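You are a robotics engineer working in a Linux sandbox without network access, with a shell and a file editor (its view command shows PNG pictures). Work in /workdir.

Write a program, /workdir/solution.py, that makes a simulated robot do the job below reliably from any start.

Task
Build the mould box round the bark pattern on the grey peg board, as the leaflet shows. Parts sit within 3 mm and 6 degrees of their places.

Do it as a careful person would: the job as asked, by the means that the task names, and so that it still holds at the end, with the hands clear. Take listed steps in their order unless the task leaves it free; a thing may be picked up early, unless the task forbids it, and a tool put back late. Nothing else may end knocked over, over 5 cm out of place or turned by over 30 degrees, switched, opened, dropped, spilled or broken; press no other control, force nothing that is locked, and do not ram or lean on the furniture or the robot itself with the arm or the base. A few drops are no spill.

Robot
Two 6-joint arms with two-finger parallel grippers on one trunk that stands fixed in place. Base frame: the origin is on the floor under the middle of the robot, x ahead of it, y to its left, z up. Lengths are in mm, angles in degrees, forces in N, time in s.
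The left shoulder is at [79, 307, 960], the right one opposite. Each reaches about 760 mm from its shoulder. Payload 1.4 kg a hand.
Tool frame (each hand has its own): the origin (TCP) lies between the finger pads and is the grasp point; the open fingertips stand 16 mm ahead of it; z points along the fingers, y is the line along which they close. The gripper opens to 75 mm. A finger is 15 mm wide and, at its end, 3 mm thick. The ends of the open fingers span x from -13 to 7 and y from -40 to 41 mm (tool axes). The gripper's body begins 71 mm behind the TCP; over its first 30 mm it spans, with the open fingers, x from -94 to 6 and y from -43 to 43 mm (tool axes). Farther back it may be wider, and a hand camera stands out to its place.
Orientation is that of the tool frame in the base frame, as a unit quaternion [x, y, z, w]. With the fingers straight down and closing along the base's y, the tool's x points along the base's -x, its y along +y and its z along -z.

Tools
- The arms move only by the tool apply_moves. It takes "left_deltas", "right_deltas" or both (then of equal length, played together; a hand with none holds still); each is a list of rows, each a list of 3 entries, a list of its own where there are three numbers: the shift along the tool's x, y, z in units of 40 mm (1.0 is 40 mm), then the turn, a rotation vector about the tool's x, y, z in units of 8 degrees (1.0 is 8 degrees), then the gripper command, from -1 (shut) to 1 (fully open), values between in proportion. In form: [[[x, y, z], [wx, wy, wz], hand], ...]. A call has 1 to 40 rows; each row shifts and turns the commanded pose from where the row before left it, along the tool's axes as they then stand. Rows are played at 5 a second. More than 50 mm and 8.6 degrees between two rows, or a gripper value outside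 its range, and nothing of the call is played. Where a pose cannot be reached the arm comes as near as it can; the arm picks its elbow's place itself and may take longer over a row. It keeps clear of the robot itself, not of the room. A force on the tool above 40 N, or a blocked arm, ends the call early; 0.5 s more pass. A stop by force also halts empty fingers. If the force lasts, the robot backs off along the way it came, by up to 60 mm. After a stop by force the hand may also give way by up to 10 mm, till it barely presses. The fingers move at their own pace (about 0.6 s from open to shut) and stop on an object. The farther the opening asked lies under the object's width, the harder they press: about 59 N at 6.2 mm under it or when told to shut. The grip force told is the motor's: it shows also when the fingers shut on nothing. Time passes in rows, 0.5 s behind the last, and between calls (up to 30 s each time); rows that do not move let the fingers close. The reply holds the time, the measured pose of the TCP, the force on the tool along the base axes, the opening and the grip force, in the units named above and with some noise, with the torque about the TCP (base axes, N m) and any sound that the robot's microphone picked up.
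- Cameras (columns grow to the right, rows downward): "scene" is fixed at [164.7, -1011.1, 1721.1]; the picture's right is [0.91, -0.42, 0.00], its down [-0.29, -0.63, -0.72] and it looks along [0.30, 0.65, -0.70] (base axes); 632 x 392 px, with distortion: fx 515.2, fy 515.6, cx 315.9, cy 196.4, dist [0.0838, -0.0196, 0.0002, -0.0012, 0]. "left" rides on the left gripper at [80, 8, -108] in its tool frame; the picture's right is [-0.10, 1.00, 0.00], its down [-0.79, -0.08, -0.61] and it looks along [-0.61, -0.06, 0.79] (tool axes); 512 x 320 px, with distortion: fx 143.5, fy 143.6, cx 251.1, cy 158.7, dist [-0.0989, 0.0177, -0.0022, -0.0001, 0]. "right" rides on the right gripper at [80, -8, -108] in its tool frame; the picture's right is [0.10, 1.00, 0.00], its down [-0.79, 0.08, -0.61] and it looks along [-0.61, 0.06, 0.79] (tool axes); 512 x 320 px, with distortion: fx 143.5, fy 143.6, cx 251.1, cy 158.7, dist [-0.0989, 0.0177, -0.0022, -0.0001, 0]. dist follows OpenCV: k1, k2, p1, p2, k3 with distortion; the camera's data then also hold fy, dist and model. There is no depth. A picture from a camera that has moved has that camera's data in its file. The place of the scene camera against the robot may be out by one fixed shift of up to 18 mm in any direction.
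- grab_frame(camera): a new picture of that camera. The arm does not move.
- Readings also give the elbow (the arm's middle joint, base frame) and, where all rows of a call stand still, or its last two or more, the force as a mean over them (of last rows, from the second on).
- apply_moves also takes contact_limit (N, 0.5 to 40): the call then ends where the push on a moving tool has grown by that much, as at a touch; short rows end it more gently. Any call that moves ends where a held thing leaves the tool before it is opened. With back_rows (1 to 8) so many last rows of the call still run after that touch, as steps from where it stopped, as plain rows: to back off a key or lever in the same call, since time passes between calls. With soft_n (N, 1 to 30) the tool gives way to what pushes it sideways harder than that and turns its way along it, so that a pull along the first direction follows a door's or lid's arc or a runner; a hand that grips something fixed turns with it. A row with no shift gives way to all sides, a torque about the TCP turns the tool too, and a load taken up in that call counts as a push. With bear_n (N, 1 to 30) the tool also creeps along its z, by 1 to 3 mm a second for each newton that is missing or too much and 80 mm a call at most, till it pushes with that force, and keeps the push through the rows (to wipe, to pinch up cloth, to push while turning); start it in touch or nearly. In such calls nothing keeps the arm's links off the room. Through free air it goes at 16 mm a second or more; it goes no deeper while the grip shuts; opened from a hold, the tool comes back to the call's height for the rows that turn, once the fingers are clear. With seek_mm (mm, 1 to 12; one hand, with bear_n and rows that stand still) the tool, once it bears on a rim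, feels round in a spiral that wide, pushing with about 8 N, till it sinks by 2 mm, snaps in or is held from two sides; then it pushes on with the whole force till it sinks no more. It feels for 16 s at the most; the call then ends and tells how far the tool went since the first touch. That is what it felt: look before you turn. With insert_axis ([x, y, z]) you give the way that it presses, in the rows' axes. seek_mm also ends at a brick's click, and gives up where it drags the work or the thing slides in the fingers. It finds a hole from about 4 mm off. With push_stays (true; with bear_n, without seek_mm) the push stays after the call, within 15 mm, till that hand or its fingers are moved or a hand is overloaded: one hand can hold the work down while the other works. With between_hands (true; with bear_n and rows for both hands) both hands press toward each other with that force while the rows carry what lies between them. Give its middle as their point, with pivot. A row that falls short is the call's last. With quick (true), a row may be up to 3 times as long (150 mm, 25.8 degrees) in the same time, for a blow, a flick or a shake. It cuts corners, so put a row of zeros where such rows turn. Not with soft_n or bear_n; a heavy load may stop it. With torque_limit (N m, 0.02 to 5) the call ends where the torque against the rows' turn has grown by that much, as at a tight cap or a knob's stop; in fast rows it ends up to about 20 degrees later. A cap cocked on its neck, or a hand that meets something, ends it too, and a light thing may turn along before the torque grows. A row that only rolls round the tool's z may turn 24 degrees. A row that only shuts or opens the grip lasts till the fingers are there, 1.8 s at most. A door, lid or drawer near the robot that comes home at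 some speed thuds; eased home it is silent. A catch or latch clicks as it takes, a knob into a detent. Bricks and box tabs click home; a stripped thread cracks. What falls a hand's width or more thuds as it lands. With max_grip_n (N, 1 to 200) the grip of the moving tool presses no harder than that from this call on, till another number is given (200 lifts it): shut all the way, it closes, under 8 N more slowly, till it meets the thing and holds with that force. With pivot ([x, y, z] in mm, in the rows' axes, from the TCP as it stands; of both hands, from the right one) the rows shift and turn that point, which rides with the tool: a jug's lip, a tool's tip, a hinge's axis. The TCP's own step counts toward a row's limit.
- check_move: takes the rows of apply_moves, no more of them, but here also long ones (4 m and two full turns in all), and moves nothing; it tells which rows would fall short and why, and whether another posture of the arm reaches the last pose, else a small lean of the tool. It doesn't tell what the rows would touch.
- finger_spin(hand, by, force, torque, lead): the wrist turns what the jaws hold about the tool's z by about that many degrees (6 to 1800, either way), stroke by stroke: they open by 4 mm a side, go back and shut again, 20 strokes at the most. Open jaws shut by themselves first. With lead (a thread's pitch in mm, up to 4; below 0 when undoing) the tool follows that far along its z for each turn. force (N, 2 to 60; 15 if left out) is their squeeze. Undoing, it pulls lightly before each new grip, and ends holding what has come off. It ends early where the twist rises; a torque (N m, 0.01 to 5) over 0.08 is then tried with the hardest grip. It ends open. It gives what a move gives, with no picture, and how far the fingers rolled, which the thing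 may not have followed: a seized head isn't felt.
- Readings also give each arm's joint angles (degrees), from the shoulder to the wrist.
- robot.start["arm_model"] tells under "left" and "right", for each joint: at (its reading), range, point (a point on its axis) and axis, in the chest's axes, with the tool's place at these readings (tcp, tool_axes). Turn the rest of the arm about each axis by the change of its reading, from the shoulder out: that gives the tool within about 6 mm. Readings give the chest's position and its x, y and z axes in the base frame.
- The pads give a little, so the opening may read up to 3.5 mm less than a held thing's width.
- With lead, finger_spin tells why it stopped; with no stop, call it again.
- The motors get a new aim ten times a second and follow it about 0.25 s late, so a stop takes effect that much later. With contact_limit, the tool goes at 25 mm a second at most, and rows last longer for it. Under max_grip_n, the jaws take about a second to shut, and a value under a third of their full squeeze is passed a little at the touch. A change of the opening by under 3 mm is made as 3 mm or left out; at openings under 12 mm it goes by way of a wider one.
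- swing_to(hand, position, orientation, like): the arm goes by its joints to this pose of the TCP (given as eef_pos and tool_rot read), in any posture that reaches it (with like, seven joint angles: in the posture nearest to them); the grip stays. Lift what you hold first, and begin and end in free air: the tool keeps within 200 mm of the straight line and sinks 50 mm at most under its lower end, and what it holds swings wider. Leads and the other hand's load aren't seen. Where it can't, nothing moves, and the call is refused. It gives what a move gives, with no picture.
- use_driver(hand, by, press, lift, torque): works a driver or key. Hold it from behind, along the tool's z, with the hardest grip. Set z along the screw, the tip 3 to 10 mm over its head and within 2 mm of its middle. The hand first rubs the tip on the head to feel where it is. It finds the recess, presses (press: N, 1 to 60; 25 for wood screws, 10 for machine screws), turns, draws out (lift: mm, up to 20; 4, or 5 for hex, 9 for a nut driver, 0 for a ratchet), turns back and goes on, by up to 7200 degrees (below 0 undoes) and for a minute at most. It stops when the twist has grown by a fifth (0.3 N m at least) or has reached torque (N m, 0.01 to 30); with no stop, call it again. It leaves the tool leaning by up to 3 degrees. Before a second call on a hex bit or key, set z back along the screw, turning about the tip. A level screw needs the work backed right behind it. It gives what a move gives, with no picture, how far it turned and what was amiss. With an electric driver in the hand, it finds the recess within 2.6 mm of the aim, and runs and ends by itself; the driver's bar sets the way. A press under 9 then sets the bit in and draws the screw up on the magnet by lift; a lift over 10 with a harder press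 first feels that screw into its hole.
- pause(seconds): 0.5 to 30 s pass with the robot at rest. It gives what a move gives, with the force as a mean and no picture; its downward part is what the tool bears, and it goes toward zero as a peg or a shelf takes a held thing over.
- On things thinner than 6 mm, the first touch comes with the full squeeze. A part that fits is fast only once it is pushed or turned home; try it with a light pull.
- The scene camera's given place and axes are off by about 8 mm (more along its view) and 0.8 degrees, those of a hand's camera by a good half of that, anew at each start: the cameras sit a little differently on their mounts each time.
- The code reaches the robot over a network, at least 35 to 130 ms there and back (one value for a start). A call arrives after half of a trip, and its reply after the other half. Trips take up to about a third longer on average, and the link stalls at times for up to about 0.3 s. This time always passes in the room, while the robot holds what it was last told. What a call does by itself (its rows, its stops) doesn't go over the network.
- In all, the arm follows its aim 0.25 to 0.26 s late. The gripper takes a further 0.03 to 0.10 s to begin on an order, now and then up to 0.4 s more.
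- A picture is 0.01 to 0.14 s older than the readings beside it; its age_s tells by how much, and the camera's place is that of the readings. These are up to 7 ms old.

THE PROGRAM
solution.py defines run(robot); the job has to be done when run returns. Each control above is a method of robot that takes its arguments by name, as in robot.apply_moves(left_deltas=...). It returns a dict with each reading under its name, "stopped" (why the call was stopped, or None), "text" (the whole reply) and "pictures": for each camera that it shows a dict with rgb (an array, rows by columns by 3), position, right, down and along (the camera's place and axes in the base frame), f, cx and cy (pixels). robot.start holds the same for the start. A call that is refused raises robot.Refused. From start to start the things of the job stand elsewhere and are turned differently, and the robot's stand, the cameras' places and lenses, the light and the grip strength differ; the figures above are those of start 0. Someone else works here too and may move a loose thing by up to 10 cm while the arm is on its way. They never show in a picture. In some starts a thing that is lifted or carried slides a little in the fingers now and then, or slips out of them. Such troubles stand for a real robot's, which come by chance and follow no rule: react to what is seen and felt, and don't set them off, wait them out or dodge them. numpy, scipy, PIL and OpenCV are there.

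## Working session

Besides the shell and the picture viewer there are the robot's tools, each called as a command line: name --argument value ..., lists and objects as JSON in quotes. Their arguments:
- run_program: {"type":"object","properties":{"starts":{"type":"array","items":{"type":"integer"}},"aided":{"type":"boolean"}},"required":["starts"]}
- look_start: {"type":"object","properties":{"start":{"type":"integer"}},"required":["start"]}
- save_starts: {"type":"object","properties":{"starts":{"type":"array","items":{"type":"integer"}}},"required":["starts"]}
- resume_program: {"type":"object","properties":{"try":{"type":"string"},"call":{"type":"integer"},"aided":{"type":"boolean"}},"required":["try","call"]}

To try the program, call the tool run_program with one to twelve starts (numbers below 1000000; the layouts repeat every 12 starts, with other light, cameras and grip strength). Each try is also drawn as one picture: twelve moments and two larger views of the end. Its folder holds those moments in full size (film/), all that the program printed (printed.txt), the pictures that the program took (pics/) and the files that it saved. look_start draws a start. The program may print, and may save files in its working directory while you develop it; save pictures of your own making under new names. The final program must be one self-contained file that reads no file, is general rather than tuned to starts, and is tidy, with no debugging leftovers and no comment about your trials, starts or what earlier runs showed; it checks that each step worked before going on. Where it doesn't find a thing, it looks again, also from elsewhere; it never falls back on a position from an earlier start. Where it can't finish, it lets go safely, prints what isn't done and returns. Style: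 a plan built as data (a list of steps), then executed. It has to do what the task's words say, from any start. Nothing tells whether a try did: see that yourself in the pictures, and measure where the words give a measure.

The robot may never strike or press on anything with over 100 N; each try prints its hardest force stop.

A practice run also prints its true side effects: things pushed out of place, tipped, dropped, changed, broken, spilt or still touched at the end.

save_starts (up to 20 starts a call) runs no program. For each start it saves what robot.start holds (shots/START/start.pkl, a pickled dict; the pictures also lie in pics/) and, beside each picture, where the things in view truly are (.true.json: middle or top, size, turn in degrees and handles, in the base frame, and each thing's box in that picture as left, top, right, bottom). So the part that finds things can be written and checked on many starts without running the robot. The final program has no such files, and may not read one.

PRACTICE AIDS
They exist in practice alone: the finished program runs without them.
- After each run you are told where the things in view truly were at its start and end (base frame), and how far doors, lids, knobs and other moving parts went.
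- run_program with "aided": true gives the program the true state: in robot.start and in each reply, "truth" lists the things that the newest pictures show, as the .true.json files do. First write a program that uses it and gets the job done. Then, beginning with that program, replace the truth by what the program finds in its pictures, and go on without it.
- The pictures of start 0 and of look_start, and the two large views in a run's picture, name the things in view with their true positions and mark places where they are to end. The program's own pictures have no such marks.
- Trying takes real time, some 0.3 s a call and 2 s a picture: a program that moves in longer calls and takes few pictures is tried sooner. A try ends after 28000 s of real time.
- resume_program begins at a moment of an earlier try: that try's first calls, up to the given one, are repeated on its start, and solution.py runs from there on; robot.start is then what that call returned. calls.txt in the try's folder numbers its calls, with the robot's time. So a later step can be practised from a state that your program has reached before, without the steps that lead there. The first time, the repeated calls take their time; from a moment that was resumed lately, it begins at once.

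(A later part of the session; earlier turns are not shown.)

View /workdir/v/a.png

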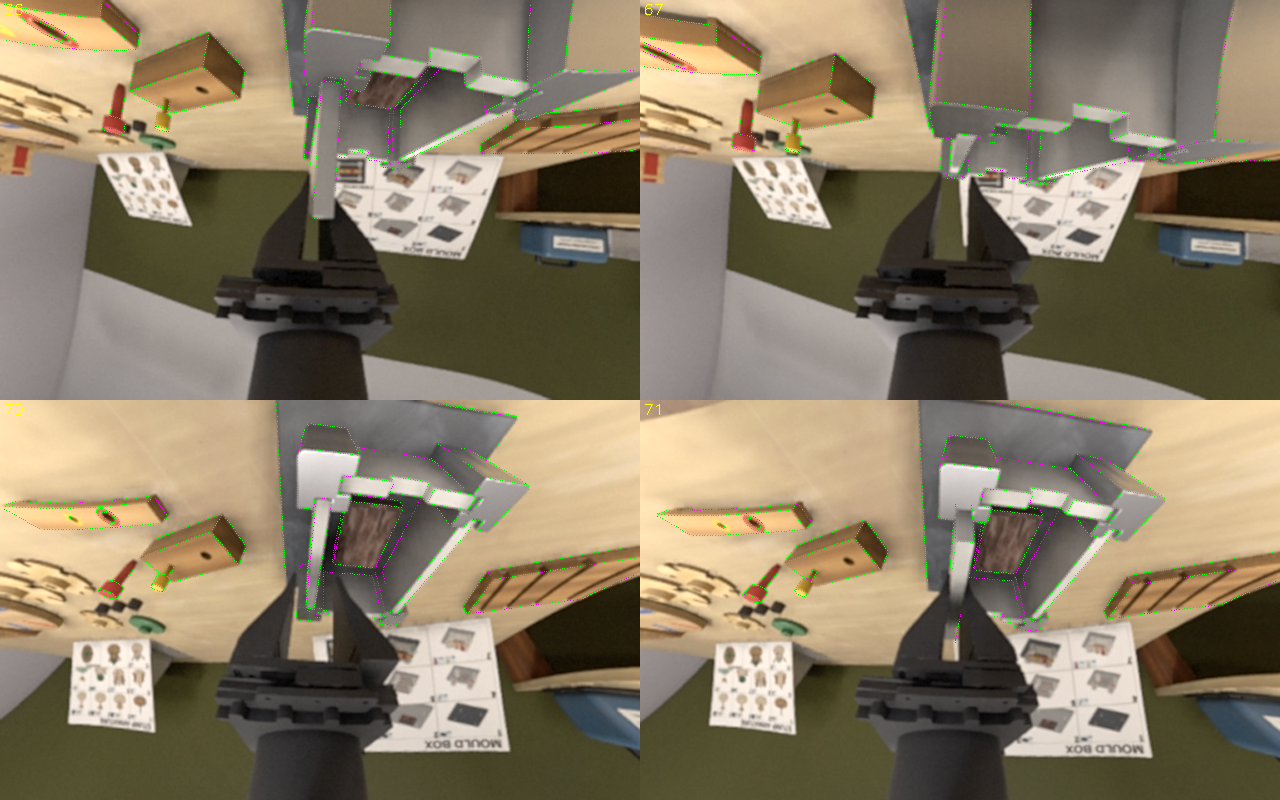

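```bash
cd /workdir && sed -n 15,400p runs/014_start15/debug.txt | cut -c1-190
```

```text
[48 67s] PICK pattern9 left [420.8 227.7 739.3] pitch 35 tcp [ 9.2  0.  21.1] cost 4.8 -> [ 495.7 -110.   761.2] seat
[51 71s]   pic 14 left board0:0.80 
[53 72s]   pic 15 left board0:0.79 
[56 76s]   settled [ 0.5 -0.1 -0.1] rot [-0.2 -0.6  0. ]
[57 78s]   hold 51.1 [ 0.4  0.  -0.4 -0.   0.6 -0. ]
[58 80s]    !! stopped in row 6 (left hand): the held thing left the tool; the commanded pose is now the measured one []
[58 80s] FAILURE the left arm stopped in row 6 (left hand): the held thing left the tool; the commanded pose is now the measured one
[62 84s]   pic 16 left board0:0.81 
[62 84s] truth {'name': 'bark pattern', 'centre': [418.0, 228.0, 749.0], 'size': [76.0, 52.0, 18.0], 'yaw': 177.0, 'tilt': 0, 'foot_top_z': [740.0, 758.0]}
[62 84s] PICK pattern9 left [418.  228.  738.6] pitch 35 tcp [ 9.2  0.  21.1] cost 4.8 -> [ 495.7 -110.   760.4] seat
[65 86s]   pic 17 left board0:0.81 
[67 88s]   pic 18 left board0:0.78 
[69 91s]   settled [-0.4  0.1 -0.8] rot [-0.2  0.1 -0.1]
[70 92s]   hold 51.1 [-0.5 -0.  -0.5 -0.  -0.   0. ]
[72 94s]   pic 19 left board0:0.79 pattern9:0.54 inhand [-0.5  0.1 -0.4  0.1  0.1  0.1]
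[72 94s]       rel est [-342.9  -76.7   41.8] true [-341.4  -78.1   40. ] tilt 1 yaw -94.0 -94
[76 101s]   pic 20 left board0:0.72 pattern9:0.52 inhand [-0.5  0.1 -0.3  0.2  0.1  0.2]
[76 101s]       rel est [ -3.6  -0.8 102.4] true [ -4.    0.1 102. ] tilt 1 yaw -179.3 -179
[78 103s]   pic 21 left board0:0.49 pattern9:0.55 inhand [-0.5  0.2 -0.4  0.3  0.1  0.3]
[78 103s]       rel est [-1.2 -2.1 39.9] true [-2. -2. 40.] tilt 1 yaw 179.6 -180
[87 114s]   settled [0.4 0.2 3.7] rot [ 0.1 -0.2 -0.1]
[88 116s]   pressed [-0.  -0.4  8.2] lag [-0.1  0.9  1.7 -2.2 -0.2  0.2] F [0.3, -1.5, 5.1] open 51.1
[92 121s]   pic 22 left board0:0.61 
[92 121s]   seated pattern9 [-0.7 -0.5  0.3 -0.1  0.3  0.2]
[92 121s] PICK post2 right [ 580.8 -404.4  738.7] pitch 20 tcp [ 0.  0. 50.] cost 0.7 -> [444.4 -40.8 760.1] seat
[98 135s]   pic 23 right board0:0.85 
[100 136s]   pic 24 right board0:0.84 
[103 140s]   settled [ 0.3 -0.2 -2.1] rot [-0.2 -0.2 -0.2]
[104 141s]   hold 29.7 [-0.9 -0.  -2.5  0.   0.2  0. ]
[106 143s]   pic 25 right board0:0.83 post2:0.55 inhand [-0.5  0.3 -2.1 -0.1  0.3  0. ]
[106 143s]       rel est [295.2  73.4  59.4] true [293.3  73.9  59. ] tilt 1 yaw -10.5 -11
[110 149s]   pic 26 right board0:0.83 post2:0.69 inhand [-0.5  0.3 -2.1 -0.1  0.3  0. ]
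[110 149s]       rel est [-70.9 -53.  128.7] true [-70.9 -52.8 128. ] tilt 1 yaw 0.3 0
[112 151s]   pic 27 right board0:0.83 post2:0.73 inhand [-0.4  0.2 -2.2  0.   0.2  0.1]
[112 151s]       rel est [-70.1 -51.7  81.4] true [-69.9 -51.8  81. ] tilt 1 yaw -0.0 0
[116 156s]   settled [-0.1 -0.3  0.2] rot [-0.2 -0.2  0.1]
[117 157s]   pressed [-0.1  0.7 -0.7] lag [ 0.2  0.4 -0.  -0.2  0.7 -0.2] F [3.9, 2.0, 0.6] open 29.7
[118 159s]   pressed [-0.1  1.   9.4] lag [ 0.2  1.4  0.6 -1.7  0.8 -0.3] F [2.9, 1.3, 5.8] open 29.7
[122 163s]   pic 28 right board0:0.81 
[122 163s]   seated post2 [-0.8 -0.3  0.7 -0.4  0.3 -0.1]
[122 163s] PICK post3 right [ 336.  -133.3  739.2] pitch 15 tcp [ 0.  0. 50.] cost 0.8 -> [ 547.4 -178.6  760.7] seat
[126 170s]   pic 29 right board0:0.87 
[128 171s]   pic 30 right board0:0.83 
[129 173s]   settled [-0.5 -0.7  1.9] rot [ 0.1 -0.   0. ]
[130 175s]   hold 29.7 [-0.2 -0.   1.5 -0.   0.  -0. ]
[132 176s]   pic 31 right board0:0.85 post3:0.64/s9 inhand [ 3.8  0.1 31.   0.2  1.3  0.1]
[132 176s]       rel est [  24.8 -160.6   37.6] true [  24.2 -160.4   38. ] tilt 1 yaw 133.9 135
[136 182s]   pic 32 right board0:0.81 post3:0.63 inhand [ 3.6  0.2 31.1  0.4  1.5  0.1]
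[136 182s]       rel est [ 70.2  50.2 143.3] true [ 69.9  48.8 143. ] tilt 1 yaw 179.9 -180
[138 185s]   pic 33 right board0:0.82 post3:0.68 inhand [ 3.4  0.2 31.4  0.4  1.6 -0.1]
[138 185s]       rel est [70.7 46.5 76.7] true [70.8 45.8 77. ] tilt 0 yaw -179.9 -179
[147 195s]   settled [0.7 0.3 1.6] rot [-0.3 -0.5  0. ]
[148 196s]   pressed [ 0.2 -0.4 -2.7] lag [ 0.2  0.5 -0.2  0.1  0.3  0. ] F [2.0, -0.1, -0.4] open 29.0
[149 198s]   pressed [2.4 0.3 9. ] lag [ 0.1  1.2  1.  -1.2  0.2 -0.3] F [7.1, 2.1, 6.6] open 29.0
[153 202s]   pic 34 right board0:0.83 
[153 202s]   seated post3 [-0.4 -1.7  0.3 -0.8  0.1  0. ]
[153 202s] PICK post1 right [ 621.3 -148.5  739.1] pitch 30 tcp [ 0.  0. 50.] cost 2.1 -> [544.4 -39.1 760.9] seat
[156 206s]   pic 35 right board0:0.89 
[158 208s]   pic 36 right board0:0.87 
[160 211s]   settled [-0.5 -0.7 -1.9] rot [ 0.4 -0.2 -0.1]
[161 212s]   hold 29.7 [-2.3 -0.  -2.9 -0.   0.1 -0. ]
[163 214s]   pic 37 right board0:0.76 post1:0.69 inhand [-1.1  0.2 -2.6 -0.1 -0.4  0.1]
[163 214s]       rel est [ 43.4 119.9  61.6] true [ 43.1 119.3  61. ] tilt 1 yaw 159.2 159
[167 222s]   pic 38 right board0:0.89 post1:0.76 inhand [-1.2  0.2 -2.5 -0.1 -0.   0.1]
[167 222s]       rel est [-64.8  42.9 124.9] true [-64.3  42.1 124. ] tilt 1 yaw -90.3 -91
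[169 225s]   pic 39 right board0:0.87 post1:0.72 inhand [-1.2  0.2 -2.5 -0.1  0.1  0.1]
[169 225s]       rel est [-69.7  47.2  77.6] true [-69.2  47.2  77. ] tilt 1 yaw -89.8 -90
[179 235s]   settled [-0.4 -0.4  3.9] rot [ 0.4 -0.1  0.1]
[180 237s]   pressed [-0.3 -0.2  0.6] lag [ 0.2  0.9 -0.3  0.  -0.8 -0.3] F [-1.8, -0.4, 0.4] open 29.7
[181 239s]   pressed [-0.   0.1  8.6] lag [ 0.2  1.5  0.9 -1.4 -0.6  0.3] F [10.1, 1.9, 6.4] open 29.7
[185 243s]   pic 40 right board0:0.88 
[185 243s]   seated post1 [ 0.2 -0.5  0.2 -0.3 -0.2  0.1]
[185 243s] PICK post4 right [ 641.6 -213.4  739.2] pitch 35 tcp [ 0.  0. 50.] cost 2.3 -> [ 447.1 -180.9  761.2] seat
[189 248s]   pic 41 right board0:0.86 
[191 249s]   pic 42 right board0:0.90 
[192 251s]   settled [ 0.4 -0.1  5.2] rot [ 0.2 -0.4 -0. ]
[193 253s]   hold 29.7 [ 1.3  0.   2.2 -0.   0.2 -0. ]
[195 254s]   pic 43 right board0:0.88 post4:0.55 inhand [ 1.9  0.1  2.9  0.2  0.3 -0. ]
[195 254s]       rel est [105.2 136.5  54.3] true [104.4 135.2  54. ] tilt 2 yaw 52.1 52
[199 260s]   pic 44 right board0:0.84 post4:0.70 inhand [2.  0.1 2.7 0.3 0.3 0. ]
[199 260s]       rel est [ 72.9 -52.3 141.4] true [ 72.1 -52.3 140. ] tilt 1 yaw 89.7 90
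[201 262s]   pic 45 right board0:0.79 post4:0.65 inhand [2.  0.2 2.6 0.2 0.4 0.2]
[201 262s]       rel est [ 70.8 -53.9  80.5] true [ 70.1 -54.2  80. ] tilt 1 yaw 90.0 90
[207 269s]   settled [ 0.1  0.1 -1.4] rot [-0.3 -0.1  0.6]
[208 270s]   pressed [ 0.2 -0.1 -0.5] lag [ 0.2  0.4  0.3  0.1  0.3 -0.3] F [1.2, 0.0, 0.4] open 29.7
[209 272s]   pressed [ 0.  -0.   9.8] lag [ 0.3  1.6  0.9 -1.7  0.3 -0.3] F [2.6, -1.5, 7.5] open 29.7
[213 276s]   pic 46 right board0:0.79 
[213 276s]   seated post4 [-0.4  0.6  0.1  0.4  0.   0.1]
[213 276s] PICK notchedW6 left [538.3 172.8 745.6] pitch 30 tcp [ 0.  0. 45.] cost 1.5 -> [494.4 -39.8 761. ] seat
[219 287s]   pic 47 left board0:0.89 
[221 289s]   pic 48 left board0:0.83 
[224 293s]   settled [-0.2  0.1 -0.4] rot [-0.2  0.1 -0. ]
[225 295s]   hold 8.3 [-0.3 -0.  -0.3 -0.  -0.  -0. ]
[227 297s]   pic 49 left board0:0.81 notchedW6:0.77 inhand [-0.1 -0.1  0.9  0.1  0.7 -0.2]
[227 297s]       rel est [-282.2   47.9   73.8] true [-282.2   46.9   73. ] tilt 0 yaw 90.0 90
[231 301s]   pic 50 left board0:0.82 notchedW6:0.67 inhand [-0.3 -0.   1.4 -0.   0.9 -0.1]
[231 301s]       rel est [-68.4  -1.2 143.9] true [-68.1  -2.8 143. ] tilt 0 yaw 89.6 90
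[233 303s]   pic 51 left board0:0.79 notchedW6:0.68 inhand [-0.4  0.   1.7  0.   1.1 -0.1]
[233 303s]       rel est [-70.   -2.6 122.8] true [-70.1  -3.8 122. ] tilt 0 yaw 90.0 90
[242 313s]   settled [ 0.8 -0.1  1.3] rot [ 0.  -0.4 -0. ]
[243 314s]   pressed [ 0.6  0.6 -2. ] lag [ 0.1  0.9 -0.5  0.3  0.3 -0.1] F [1.5, -2.1, 1.7] open 8.3
[244 316s]   pressed [ 0.4  0.8 -2.7] lag [-0.2  0.7  0.3 -0.3  0.1  0.3] F [-2.6, 2.1, 1.3] open 8.3
[245 319s]   pressed [0.7 0.2 9.4] lag [-0.3  1.4  1.2 -1.8 -0.4  0.1] F [1.7, -1.3, 5.4] open 8.3
[249 323s]   pic 52 left board0:0.79 
[249 323s]   seated notchedW6 [-0.7 -0.1  1.  -0.3 -0.7 -0.3]
[249 323s] PICK notchedW8 right [540.   72.6 745.6] pitch 35 tcp [ 0.  0. 45.] cost 2.9 -> [ 497.3 -179.9  761.2] seat
[255 335s]   pic 53 right board0:0.86 
[257 337s]   pic 54 right board0:0.82 
[259 340s]   settled [-0.6 -0.2 -1.5] rot [ 0.3 -0.1 -0.3]
[260 342s]   hold 8.3 [-1.3  0.  -0.  -0.   0.2  0. ]
[262 344s]   pic 55 right board0:0.78 notchedW8:0.70 inhand [-1.4  0.4 -0.7 -0.  -0.3  0. ]
[262 344s]       rel est [-181.7   46.7   75.8] true [-181.2   47.2   60. ] tilt 8 yaw 90.0 90
[266 349s]   pic 56 right board0:0.88 notchedW8:0.66 inhand [-1.4  0.3 -1.2  0.  -1.   0.1]
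[266 349s]       rel est [ 69.8   0.3 151.3] true [ 69.    1.8 134. ] tilt 9 yaw 89.9 90
[268 351s]   pic 57 right board0:0.88 notchedW8:0.70 inhand [-1.5  0.4 -1.2 -0.  -1.   0. ]
[268 351s]       rel est [ 70.    1.9 130.6] true [ 70.1   3.8 114. ] tilt 8 yaw 90.2 90
[281 365s]   settled [10.   3.2  8.5] rot [-0.5 -1.9  0.5]
[282 367s]   pressed [ 9.1  3.8 20.8] lag [-0.6  9.3  4.3  1.2 -1.8  0.3] F [-14.3, -1.7, 31.8] open 8.1
[283 367s]   pic 58 right board0:0.88 notchedW8:0.66 inhand [-1.6  0.5 -1.3  0.1 -1.3  0. ]
[283 367s]       rel est [ 67.4   9.2 129.5] true [ 67.2  11.8 113. ] tilt 12 yaw 89.9 90
[286 370s]   pic 59 right board0:0.88 notchedW8:0.71 inhand [-1.6  0.5 -1.3  0.2 -1.4  0. ]
[286 370s]       rel est [ 69.   11.1 131.7] true [ 68.2  12.8 115. ] tilt 9 yaw 89.9 90
[299 384s]   settled [8.7 2.9 6.3] rot [-0.2 -2.3  0.1]
[300 386s]   pressed [ 8.4  2.4 21.9] lag [-0.5  9.7  4.5  0.3 -3.1  0.9] F [-16.1, -1.8, 32.7] open 8.1
[301 386s]   pic 60 right board0:0.89 notchedW8:0.70 inhand [-1.6  0.5 -1.2  0.3 -1.2  0. ]
[301 386s]       rel est [ 68.1   8.6 129.9] true [ 67.2  10.8 113. ] tilt 11 yaw 89.9 90
[304 389s]   pic 61 right board0:0.90 notchedW8:0.71 inhand [-1.8  0.5 -1.1  0.3 -1.3  0. ]
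[304 389s]       rel est [ 68.4  10.4 131.2] true [ 68.2  11.8 114. ] tilt 10 yaw 89.8 90
[317 403s]   settled [9.9 2.4 6.6] rot [-0.2 -1.7  0.4]
[318 405s]   pressed [ 9.   1.6 21.1] lag [-0.2  9.4  4.6  0.6 -2.8  0.4] F [-13.7, -3.5, 32.1] open 8.1
[319 405s]   pic 62 right board0:0.90 notchedW8:0.70 inhand [-2.1  0.6 -1.3  0.4 -2.   0. ]
[319 405s]       rel est [ 68.5  10.2 130.3] true [ 68.2  11.8 113. ] tilt 11 yaw 90.3 90
[322 407s]   pic 63 right board0:0.89 notchedW8:0.71 inhand [-2.1  0.6 -1.2  0.4 -1.9  0. ]
[322 407s]       rel est [ 68.3  10.2 131.8] true [ 67.2  11.8 114. ] tilt 9 yaw 89.8 89
[335 422s]   settled [9.3 2.8 5.9] rot [ 0.  -1.1  0. ]
[336 424s]   pressed [ 8.3  2.4 20.5] lag [-0.5  9.7  4.4  1.5 -1.7  0.1] F [-13.7, -1.8, 33.5] open 8.1
[337 424s]   pic 64 right board0:0.88 notchedW8:0.70 inhand [-2.3  0.8 -1.2  0.3 -2.3 -0.2]
[337 424s]       rel est [ 68.5  10.8 130.3] true [ 68.2  12.8 113. ] tilt 12 yaw 90.4 90
[340 426s]   pic 65 right board0:0.88 notchedW8:0.72 inhand [-2.2  0.8 -1.3  0.3 -2.1 -0.2]
[340 426s]       rel est [ 67.8   9.8 131.6] true [ 67.2  10.8 114. ] tilt 9 yaw 90.1 90
[353 440s]   settled [9.5 1.7 7. ] rot [-0.5 -2.1  0.4]
[354 442s]   pressed [ 7.1  2.6 20.5] lag [-0.3 10.1  4.5  0.8 -1.8  0.9] F [-13.6, -2.4, 35.0] open 8.1
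[355 442s]   pic 66 right board0:0.88 notchedW8:0.66 inhand [-1.9  0.8 -1.3  0.4 -1.8 -0.2]
[355 442s]       rel est [ 66.7   9.1 129.7] true [ 67.2  11.8 113. ] tilt 12 yaw 89.6 89
[358 445s]   pic 67 right board0:0.88 notchedW8:0.67 inhand [-2.   0.8 -1.2  0.4 -1.7 -0.3]
[358 445s]       rel est [ 67.6  10.2 131.3] true [ 67.2  11.8 114. ] tilt 10 yaw 89.9 89
[371 459s]   settled [8.8 2.3 6.3] rot [-0.1 -0.8  0.2]
[372 462s]    !! stopped in row 7 (right hand): the force on the tool passed its limit at 42 N (the readings are from after the stop); the commanded pose is now the measured one []
[372 462s] FAILURE the right arm stopped in row 7 (right hand): the force on the tool passed its limit at 42 N (the readings are from after the stop); the commanded pose is now the measured 
[375 463s]   pic 68 right board0:0.84 notchedW8:0.64 inhand [-2.   0.8 -1.3  0.4 -1.8 -0.2]
[375 463s]       rel est [ 70.    5.7 141.1] true [ 70.1   6.8 124. ] tilt 11 yaw 90.3 90
[378 465s]   pic 69 right board0:0.89 notchedW8:0.71 inhand [-2.2  0.8 -1.1  0.3 -1.9 -0.2]
[378 465s]       rel est [ 68.2   1.6 136.8] true [ 68.    1.8 119. ] tilt 8 yaw 90.5 90
[380 467s]   pic 70 right board0:0.90 notchedW8:0.75 inhand [-2.2  0.8 -1.1  0.3 -1.9 -0.2]
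[380 467s]       rel est [ 67.8   5.4 130.6] true [ 67.1   5.8 113. ] tilt 9 yaw 90.0 89
[393 481s]   settled [7.5 2.4 5.6] rot [ 0.1 -0.8  0.1]
[394 483s]    !! stopped in row 7 (right hand): the force on the tool passed its limit at 42 N (the readings are from after the stop); the commanded pose is now the measured one []
[394 483s] FAILURE the right arm stopped in row 7 (right hand): the force on the tool passed its limit at 42 N (the readings are from after the stop); the commanded pose is now the measured 
[397 485s]   pic 71 right board0:0.88 notchedW8:0.68 inhand [-2.3  0.8 -1.1  0.2 -1.9 -0.2]
[397 485s]       rel est [ 69.5   6.3 139. ] true [ 69.1   6.8 122. ] tilt 11 yaw 90.5 90
[401 488s]   pic 72 right board0:0.80 notchedW8:0.65 inhand [-2.3  0.8 -1.1  0.3 -1.9 -0.2]
[401 488s]       rel est [ 70.7  -1.8 134.6] true [ 71.   -2.2 117. ] tilt 7 yaw 90.1 90
[403 489s]   pic 73 right board0:0.78 notchedW8:0.69 *post3:0.36 inhand [-2.3  0.8 -1.1  0.3 -1.8 -0.2]
[403 489s]       rel est [ 70.7  -2.3 115.5] true [71.  -2.2 98. ] tilt 7 yaw 89.7 89
[416 503s]   settled [-1.5  0.4  1.8] rot [ 0.3  0.3 -0.2]
[417 505s]   pressed [-1.7  0.5 -1.4] lag [-0.5  0.7  0.4 -3.8 -0.6 -0.1] F [-1.6, 0.3, 2.9] open 8.1
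[418 506s]   pressed [-2.  -0.2  6.4] lag [-0.4  1.8  0.5 -4.4  1.2 -0.1] F [-4.4, -0.2, 6.3] open 8.1
[419 506s]   pic 74 right board0:0.74 notchedW8:0.69 inhand [-2.1  0.8 -1.   0.2 -1.6 -0.2]
[419 506s]       rel est [70.3 -2.1 99. ] true [70.  -2.2 82. ] tilt 8 yaw 90.3 90
[422 509s]   pic 75 right board0:0.76 notchedW8:0.71 inhand [-2.1  0.8 -1.1  0.3 -1.6 -0.2]
[422 509s]       rel est [ 70.8  -3.1 126.1] true [ 71.   -2.2 109. ] tilt 8 yaw 90.1 90
[435 522s]   settled [-1.9 -0.1 -2.3] rot [-0.2  0.4  0.1]
[436 524s]   pressed [-2.6  1.9 -1.2] lag [-0.1  0.5  0.2 -4.7  1.5 -0.3] F [-1.5, -0.1, 4.3] open 8.1
[437 525s]   pressed [-2.3 -0.1  6.1] lag [-0.4  1.4  0.6 -6.  -0.1  0. ] F [-4.6, -0.1, 6.6] open 8.1
[438 525s]   pic 76 right board0:0.75 notchedW8:0.65 inhand [-1.9  0.8 -1.   0.2 -1.2 -0.2]
[438 525s]       rel est [69.6 -2.2 99.6] true [69.  -1.2 83. ] tilt 8 yaw 90.6 90
[441 528s]   pic 77 right board0:0.75 notchedW8:0.70 inhand [-2.1  0.8 -0.9  0.3 -1.3 -0.2]
[441 528s]       rel est [ 70.5  -2.8 124.2] true [ 70.   -2.2 107. ] tilt 8 yaw 90.0 90
[454 542s]   settled [-1.9 -0.5 -1.8] rot [-0.   0.   0.2]
[455 543s]   pressed [-2.2 -0.6 -1.6] lag [-0.3  0.5  0.  -5.9  1.7 -0.4] F [-3.0, 0.6, 3.3] open 8.1
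[456 545s]   pressed [-1.9 -0.5  6.2] lag [-0.3  1.3  0.6 -7.3  1.8 -0.3] F [-4.7, 0.2, 6.5] open 8.1
[457 545s]   pic 78 right board0:0.73 notchedW8:0.64 inhand [-2.   0.8 -1.   0.2 -1.4 -0.3]
[457 545s]       rel est [70.4 -2.1 99.5] true [70.  -1.2 83. ] tilt 8 yaw 90.2 90
[460 547s]   pic 79 right board0:0.79 notchedW8:0.68 inhand [-1.6  0.8 -1.4  0.3 -1.3 -0.3]
[460 547s]       rel est [ 70.5  -2.7 125.2] true [ 70.   -1.2 108. ] tilt 8 yaw 90.2 90
[473 561s]   settled [-2.5  0.2 -1.9] rot [ 0.1  0.1 -0.2]
[474 563s]   pressed [-2.4  0.3 -3. ] lag [-0.6  0.4 -0.1 -6.1  0.1 -0.2] F [-2.6, 0.7, 2.9] open 8.1
[475 564s]   pressed [-2.4  0.3  5.7] lag [ 0.2  1.4  0.4 -7.2  1.4  0.2] F [-4.0, -2.0, 6.9] open 8.1
[476 567s]   pressed [ 4.8  2.3 25.8] lag [-0.   4.2  1.3 -9.4  0.8  0.3] F [-9.7, -2.7, 19.2] open 8.3
[477 567s]   pic 80 right board0:0.65 inhand [-1.6  0.8 -1.4  0.3 -1.3 -0.3]
[477 567s]       rel est [69.4  3.8 68. ] true [69.   1.8 53. ] tilt 0 yaw 90.0 90
[480 571s]   pic 81 right board0:0.86 notchedW8:0.67 inhand [-1.5  0.8 -1.5  0.1 -1.2 -0.2]
[480 571s]       rel est [ 69.8   2.  129.9] true [ 70.   -0.2 115. ] tilt 1 yaw 90.1 90
[488 579s]   settled [ 0.8 -0.1 -1.2] rot [0.1 0.  0. ]
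[489 581s]   pressed [1.8 0.1 1.4] lag [ 0.2  0.6  0.8 -0.7 -1.   0.3] F [2.8, 0.0, 1.6] open 8.3
[490 583s]   pressed [ 1.7 -0.7  0.4] lag [ 0.2  0.5  0.7 -0.4  0.3  0.2] F [0.7, -0.2, 2.5] open 8.3
[491 586s]   pressed [ 3.9  1.6 24.9] lag [ 0.   3.3  1.7 -3.4 -1.1 -0.1] F [-5.4, -2.6, 14.3] open 8.3
[492 586s]   pic 82 right board0:0.66 inhand [-1.5  0.8 -1.5  0.1 -1.2 -0.2]
[492 586s]       rel est [69.4  3.6 68. ] true [69.   1.8 53. ] tilt 0 yaw 90.1 90
[495 589s]   pic 83 right board0:0.86 notchedW8:0.71 inhand [-1.5  0.7 -1.4 -0.  -1.1 -0.2]
[495 589s]       rel est [ 69.6   2.1 126.7] true [ 69.   -0.2 111. ] tilt 1 yaw 90.2 90
[499 594s]   settled [ 0.2  0.1 -1.1] rot [-0.1  0.1 -0. ]
[500 595s]   pressed [1.5 0.2 0.6] lag [ 0.1  0.3  0.9 -0.9  0.5 -0.4] F [1.3, 0.3, 3.1] open 8.3
[501 597s]   pressed [0.9 1.8 0.2] lag [ 0.   0.5  0.8 -0.4 -0.8 -0.2] F [1.5, -0.1, 2.1] open 8.3
[502 600s]   pressed [ 3.1  1.  24.4] lag [-0.2  3.4  1.5 -3.2 -0.7  0.7] F [-5.8, -0.1, 15.8] open 8.3
[503 600s]   pic 84 right board0:0.63 inhand [-1.5  0.7 -1.4 -0.  -1.1 -0.2]
[503 600s]       rel est [69.6  3.7 67.8] true [69.   1.8 53. ] tilt 0 yaw 90.2 90
[506 603s]   pic 85 right board0:0.87 notchedW8:0.69 inhand [-1.3  0.7 -1.  -0.1 -0.5 -0.1]
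[506 603s]       rel est [ 69.7   1.7 126.7] true [ 69.   -1.2 112. ] tilt 1 yaw 90.1 90
[519 617s]   settled [ 1.4 -0.   0.4] rot [-0.1 -0.1 -0.1]
[520 619s]   pressed [ 1.6 -0.2  2. ] lag [ 0.2  0.7  0.7 -0.4  0.1  0.2] F [0.8, -0.8, 0.9] open 8.3
[521 620s]   pressed [2.3 0.7 0.3] lag [ 0.2  0.6  0.8 -0.  -0.8 -0.3] F [0.6, -0.8, 2.6] open 8.3
[522 624s]   pressed [ 5.   1.3 24.5] lag [ 0.2  3.3  1.7 -2.9 -0.9  0.7] F [-1.7, -1.3, 14.7] open 8.3
[523 624s]   pic 86 right board0:0.65 inhand [-1.3  0.7 -1.  -0.1 -0.5 -0.1]
[523 624s]       rel est [69.2  3.5 67.3] true [69.   0.8 53. ] tilt 0 yaw 90.3 90
[526 627s]   pic 87 right board0:0.87 notchedW8:0.68 inhand [-1.   0.7 -0.9 -0.1 -0.2 -0.2]
[526 627s]       rel est [ 69.7   2.1 126.6] true [ 69.   -0.2 112. ] tilt 2 yaw 90.1 90
[535 637s]   settled [ 0.4  0.8 -1.1] rot [-0.2 -0.3  0. ]
[536 638s]   pressed [1.6 0.5 2.3] lag [-0.2  0.7  0.6 -0.3  1.9 -0.7] F [0.6, 1.7, 2.6] open 8.3
[537 640s]   pressed [1.5 0.9 0.7] lag [-0.2  0.7  0.5  0.2  1.9 -0. ] F [0.3, 1.1, 3.1] open 8.3
[538 643s]   pressed [ 2.6  1.8 24.4] lag [-0.5  3.4  1.5 -3.4  1.3 -0.7] F [-7.2, -0.6, 13.1] open 8.3
[539 643s]   pic 88 right board0:0.64 inhand [-1.   0.7 -0.9 -0.1 -0.2 -0.2]
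[539 643s]       rel est [70.2  3.3 67.2] true [70.   1.8 53. ] tilt 0 yaw 89.8 90
[542 647s]   pic 89 right board0:0.87 notchedW8:0.69 inhand [-0.8  0.7 -1.4 -0.2 -0.3 -0.1]
[542 647s]       rel est [ 69.9  -0.1 125.8] true [ 70.   -2.2 111. ] tilt 1 yaw 90.1 90
[555 661s]   settled [1.5 0.2 0.3] rot [ 0.1  0.5 -0.1]
[556 662s]   pressed [ 2.3 -1.2  3.2] lag [ 0.4  0.4  0.9 -0.6  0.   0.6] F [1.0, -0.8, 1.7] open 8.3
[557 664s]   pressed [ 2.  -0.5  1.2] lag [ 0.4  0.5  0.9 -0.1 -1.1 -0.1] F [-0.8, -0.8, 1.7] open 8.3
[558 667s]   pressed [ 3.4  0.3 24.3] lag [ 0.4  3.4  1.4 -2.5 -1.3  0.8] F [-2.3, -2.3, 14.3] open 8.3
[559 667s]   pic 90 right board0:0.63 inhand [-0.8  0.7 -1.4 -0.2 -0.3 -0.1]
[559 667s]       rel est [69.4  2.  67.4] true [69.   0.8 53. ] tilt 0 yaw 90.0 90
[562 670s]   pic 91 right board0:0.88 notchedW8:0.72 inhand [ 0.6  0.6 -1.8 -0.3  0.7 -0.2]
[562 670s]       rel est [ 69.7  -1.4 125.9] true [ 69.   -2.2 111. ] tilt 1 yaw 90.2 90
[564 673s]   settled [0.2 0.1 1.1] rot [-0.  -0.   0.1]
[565 674s]   pressed [1.4 0.4 2.4] lag [-0.2  0.5  0.7 -0.3  0.8 -0.5] F [0.0, 1.5, 2.6] open 8.3
[566 676s]   pressed [1.5 0.6 1.3] lag [-0.2  0.5  0.8 -0.1  0.8 -0.5] F [1.0, 1.2, 2.1] open 8.3
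[567 679s]   pressed [ 3.7  1.  23.8] lag [-0.2  3.3  1.5 -2.7  0.9 -0.3] F [-3.0, 0.7, 15.1] open 8.3
[568 679s]   pic 92 right board0:0.63 inhand [ 0.6  0.6 -1.8 -0.3  0.7 -0.2]
[568 679s]       rel est [70.2  1.5 66.8] true [70.   0.8 53. ] tilt 0 yaw 90.1 90
[571 683s]   pic 93 right board0:0.87 notchedW8:0.75 inhand [ 0.4  0.6 -1.3 -0.3  0.9 -0.2]
[571 683s]       rel est [ 70.1   0.6 123.6] true [ 70.   -0.2 110. ] tilt 1 yaw 89.7 89
[581 694s]   settled [ 0.6  0.  -1.5] rot [ 0.  -0.1  0. ]
[582 695s]   pressed [ 0.2 -0.2  1.3] lag [ 0.3  0.4  0.4 -2.1 -1.3  0.6] F [0.3, -1.5, 2.2] open 8.3
[583 697s]   pressed [ 0.2 -0.3  1.4] lag [ 0.3  0.7  0.1 -1.7 -1.4  0.6] F [-0.3, -1.3, 4.2] open 8.3
[584 700s]   pressed [ 0.8 -0.  22.4] lag [ 0.3  3.4  1.1 -4.9 -1.7  0.6] F [-11.5, -3.5, 15.2] open 8.3
[585 700s]   pic 94 right board0:0.59 inhand [ 0.4  0.6 -1.3 -0.3  0.9 -0.2]
[585 700s]       rel est [69.2  2.  66.6] true [69.   1.8 53. ] tilt 0 yaw 89.8 90
[586 701s] FAILURE the notched wall does not go in
[586 701s]   on board post1 [-70.4  50.3  22.5] yaw -90.1 tilt 0.6
[586 701s]   on board post2 [-70.6 -49.9  22.5] yaw -0.2 tilt 0.3
[586 701s]   on board post3 [70.4 50.7 22.2] yaw -179.8 tilt 0.2
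[586 701s]   on board post4 [ 70.3 -49.9  22.6] yaw 89.8 tilt 0.3
[586 701s]   on board notchedW6 [-70.3  -0.2  22.7] yaw 89.4 tilt 0.5
[586 701s]   on board pattern9 [ 0.3  0.6 23.1] yaw 180.0 tilt 0.4
[586 701s] table 739.9
```

```bash
cd /workdir && sed -n 15,400p runs/014_start17/debug.txt | cut -c1-190
```

```text
[48 63s] PICK pattern9 left [388.4 259.4 737.7] pitch 30 tcp [ 8.   0.  21.9] cost 5.6 -> [507.1 -81.3 759.3] seat
[51 67s]   pic 14 left board0:0.77 
[53 68s]   pic 15 left board0:0.74 
[56 72s]   settled [-0.5  0.1 -0.8] rot [-0.2 -0.2  0.3]
[57 73s]   hold 51.3 [ 0.3  0.  -0.6 -0.   0.5  0. ]
[58 76s]    !! stopped in row 7 (left hand): the held thing left the tool; the commanded pose is now the measured one []
[58 76s] FAILURE the left arm stopped in row 7 (left hand): the held thing left the tool; the commanded pose is now the measured one
[62 79s]   pic 16 left board0:0.77 
[62 79s] truth {'name': 'bark pattern', 'centre': [383.0, 262.0, 749.0], 'size': [76.0, 52.0, 18.0], 'yaw': 177.0, 'tilt': 0, 'foot_top_z': [740.0, 758.0]}
[62 79s] PICK pattern9 left [383.  262.  737.1] pitch 30 tcp [ 8.   0.  21.9] cost 5.9 -> [507.  -81.3 758.6] seat
[65 82s]   pic 17 left board0:0.78 
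[67 83s]   pic 18 left board0:0.76 
[68 85s]   settled [-0.2 -0.6  1.4] rot [0.1 0.5 0. ]
[69 86s]   hold 51.1 [ 0.7 -0.   1.3  0.  -0.2  0. ]
[71 88s]   pic 19 left board0:0.75 pattern9:0.50 inhand [ 0.5 -0.2  0.3  0.4 -0.7  0.3]
[71 88s]       rel est [-357.   -90.1   42.4] true [-355.6  -92.3   41. ] tilt 1 yaw -99.4 -98
[75 94s]   pic 20 left board0:0.75 pattern9:0.60 inhand [ 0.5 -0.3  0.1  0.6 -0.9  0.3]
[75 94s]       rel est [  1.4  -1.3 107.2] true [  0.9  -1.1 106. ] tilt 3 yaw 179.8 -179
[77 97s]   pic 21 left board0:0.62 pattern9:0.52 inhand [ 0.5 -0.3  0.1  0.7 -0.9  0.4]
[77 97s]       rel est [ 1.9 -1.2 47.8] true [ 1.  -0.1 46. ] tilt 1 yaw 179.4 -179
[83 103s]   settled [ 0.  -0.5 -2.9] rot [ 0.1 -0.2 -0.1]
[84 105s]   pressed [ 4.6 -3.8 18.7] lag [ 0.2  2.   1.3 -2.  -0.5  0.4] F [-2.3, 1.1, 6.1] open 51.1
[85 105s]   pic 22 left board0:0.58 pattern9:0.52 inhand [ 0.7 -0.3 -0.1  0.8 -1.1  0.5]
[85 105s]       rel est [ 4.2  4.8 40.6] true [ 3.6  5.7 39. ] tilt 1 yaw 179.7 -179
[88 107s]   pic 23 left board0:0.55 pattern9:0.48 inhand [ 0.8 -0.2 -0.1  0.8 -1.   0.5]
[88 107s]       rel est [-4.4 -3.1 41.8] true [-5.3 -2.5 41. ] tilt 2 yaw -179.9 -178
[96 115s]   settled [-0.1  0.3 -5. ] rot [ 0.2 -0.  -0.1]
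[97 117s]   pressed [ 0.  -0.4 11. ] lag [-0.3  1.3  1.6 -2.7 -0.8 -0.3] F [7.0, -4.4, 5.4] open 51.1
[101 121s]   pic 24 left board0:0.67 
[101 121s]   seated pattern9 [-0.8  0.   0.8  0.5  0.8  0.5]
[101 121s] PICK post1 right [ 364.1 -182.3  737.5] pitch 20 tcp [ 0.  0. 50.] cost 0.8 -> [ 564.4 -145.4  758.6] seat
[107 134s]   pic 25 right board0:0.73 
[109 135s]   pic 26 right board0:0.72 
[110 137s]   settled [-0.8  0.3  2.1] rot [0.3 0.2 0. ]
[111 139s]   hold 29.6 [-0.2 -0.   2.  -0.  -0.2  0. ]
[113 141s]   pic 27 right board0:0.72 post1:0.57 inhand [-1.1  0.1  2.7 -0.3  0.5  0. ]
[113 141s]       rel est [  86.  -155.7   66.4] true [  86.2 -155.9   66. ] tilt 1 yaw 155.0 155
[117 146s]   pic 28 right board0:0.74 post1:0.64 inhand [-1.3  0.2  2.9 -0.3  0.8  0. ]
[117 146s]       rel est [ 67.3  48.9 130.9] true [ 67.4  48.2 130. ] tilt 0 yaw -179.9 -180
[119 148s]   pic 29 right board0:0.70 post1:0.60 inhand [-1.3  0.2  2.8 -0.4  0.8 -0.1]
[119 148s]       rel est [70.5 48.8 84.1] true [70.4 47.9 83. ] tilt 1 yaw -179.5 -179
[120 149s]   settled [ 0.  -0.3 -2.3] rot [-0.   0.2  0.1]
[121 151s]   pressed [ 0.2 -0.4 -1.7] lag [ 0.3  0.2  0.4 -0.6  0.4 -0. ] F [4.8, 0.3, 0.8] open 29.6
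[122 152s]   pressed [ 0.3 -0.1  9.8] lag [ 0.3  1.3  0.7 -1.6  0.4 -0.4] F [3.6, 1.1, 5.5] open 29.6
[126 156s]   pic 30 right board0:0.72 
[126 156s]   seated post1 [-0.1 -0.7  0.8 -1.  -0.1 -0.4]
[126 156s] PICK post2 right [ 585.4 -499.   737.8] pitch 30 tcp [ 0.  0. 50.] cost 1.4 -> [449.4 -16.8 759.2] seat
[130 163s]   pic 31 right board0:0.83 
[132 165s]   pic 32 right board0:0.79 
[133 167s]   settled [ 0.2 -0.2  1.7] rot [-0.   0.2 -0.1]
[134 168s]   hold 29.6 [-0.  -0.   0.4  0.  -0.3 -0. ]
[136 170s]   pic 33 right board0:0.76 post2:0.56 inhand [ 0.4  0.   0.2  0.1  0.2 -0. ]
[136 170s]       rel est [420.5  27.5  58.9] true [418.3  28.4  57. ] tilt 2 yaw -3.2 -3
[140 176s]   pic 34 right board0:0.79 post2:0.52 inhand [ 0.4 -0.   0.4  0.   0.4  0.1]
[140 176s]       rel est [-70.7 -56.7 137.3] true [-70.4 -58.  136. ] tilt 1 yaw 0.2 0
[142 178s]   pic 35 right board0:0.76 post2:0.62 inhand [ 0.5 -0.   0.3  0.   0.4  0.1]
[142 178s]       rel est [-68.1 -53.6  78.7] true [-67.  -54.3  78. ] tilt 1 yaw -0.1 0
[146 182s]   settled [-0.5  0.2  3. ] rot [-0.1  0.4 -0.2]
[147 184s]   pressed [ 0.1  0.5 -2.8] lag [ 0.2  0.5  0.2 -0.1  0.4  0. ] F [3.1, 0.6, 1.6] open 29.6
[148 186s]   pressed [ 0.2  1.1 10.1] lag [ 0.1  1.4  1.4 -2.4  0.3 -0.3] F [0.6, 0.3, 5.8] open 29.6
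[152 190s]   pic 36 right board0:0.78 
[152 190s]   seated post2 [-1.   0.   1.1 -0.4  0.1  0.4]
[152 190s] PICK post3 right [ 695.2 -126.3  737.5] pitch 50 tcp [ 0.  0. 50.] cost 6.0 -> [ 465.3 -156.2  759.2] seat
[156 196s]   pic 37 right board0:0.63/s3 
[158 199s]   pic 38 right board0:0.68 *notchedW6:0.35 
[161 203s]   settled [-0.4  0.2 -2.2] rot [0.2 0.  0. ]
[162 204s]   hold 29.6 [-4.   0.  -1.6 -0.  -0.5 -0. ]
[164 206s]   pic 39 right board0:0.62 *longW7:0.16 *post1:0.32 post3:0.58 inhand [-4.2 -0.  -2.3 -0.  -0.4  0. ]
[164 206s]       rel est [ 66.1 174.6  54.1] true [ 63.5 173.3  55. ] tilt 2 yaw 126.9 127
[168 212s]   pic 40 right board0:0.71 post3:0.55 inhand [-4.2 -0.  -2.3 -0.1 -0.7  0. ]
[168 212s]       rel est [ 68.7 -52.7 147.6] true [ 68.8 -53.5 146. ] tilt 0 yaw 90.4 91
[170 215s]   pic 41 right board0:0.64 *sprue11:0.69 post3:0.58 inhand [-4.1 -0.  -2.4 -0.1 -0.8 -0. ]
[170 215s]       rel est [ 71.6 -53.1  78.4] true [ 70.8 -53.7  78. ] tilt 1 yaw 89.6 90
[172 217s]   settled [-0.3 -0.1 -1. ] rot [-0.1  0.1  0. ]
[173 218s]   pressed [0.2 0.3 0.2] lag [ 0.1  0.3  0.1 -1.2  0.3 -0.2] F [-1.7, -1.1, 3.0] open 29.6
[174 220s]   pressed [ 0.8 -0.1  9.4] lag [ 0.2  1.9  0.1 -1.9 -0.2  0. ] F [-4.7, -1.0, 9.3] open 29.6
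[178 224s]   pic 42 right board0:0.66 
[178 224s]   seated post3 [ 1.6 -0.4  0.6 -0.  -0.8 -0.8]
[178 224s] PICK post4 right [ 642.2 -316.2  737.9] pitch 30 tcp [ 0.  0. 50.] cost 8.0 -> [380.  120.  737.7] stage
[182 230s]   pic 43 right board0:0.85 
[184 232s]   pic 44 right board0:0.83 
[193 242s]   settled [-0.  -0.5  2.3] rot [ 0.3 -0.1 -0.2]
[194 243s]   hold 29.6 [ 0.7  0.   2.  -0.   0.1 -0. ]
[196 245s]   pic 45 right board0:0.82 post4:0.40 inhand [ 0.7 -0.   1.6 -0.1 -0.4  0. ]
[196 245s]       rel est [246.9 101.1  58. ] true [244.9 101.   57. ] tilt 2 yaw -2.9 -3
[197 247s]    !! stopped in row 5 (right hand): the held thing left the tool; the commanded pose is now the measured one []
[197 247s] FAILURE the right arm stopped in row 5 (right hand): the held thing left the tool; the commanded pose is now the measured one
[201 251s]   pic 46 right board0:0.83 
[201 251s] truth {'name': 'corner post', 'centre': [627.0, -380.0, 755.0], 'size': [30.0, 30.0, 66.0], 'yaw': -61.0, 'tilt': 90, 'foot_top_z': [740.0, 770.0]}
[201 251s]   on board post1 [70.3 50.1 22.7] yaw 179.5 tilt 0.4
[201 251s]   on board post2 [-70.6 -49.7  22.5] yaw 0.3 tilt 0.1
[201 251s]   on board post3 [ 70.2 -49.4  22.2] yaw 89.5 tilt 0.1
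[201 251s]   on board pattern9 [ 0.5  0.2 22.9] yaw -179.0 tilt 0.5
[201 251s] table 737.7
```

```bash
cd /workdir && python3 show.py 014_start15 49:notched:0 55:notched:0 57:notched:0 81:notched:0 && cp v/a.png v/b.png && python3 show.py 014_start13 66:256,110,160 72:256,110,160 78:256,110,160 59:256,110,160
```

```text
(no output)
```

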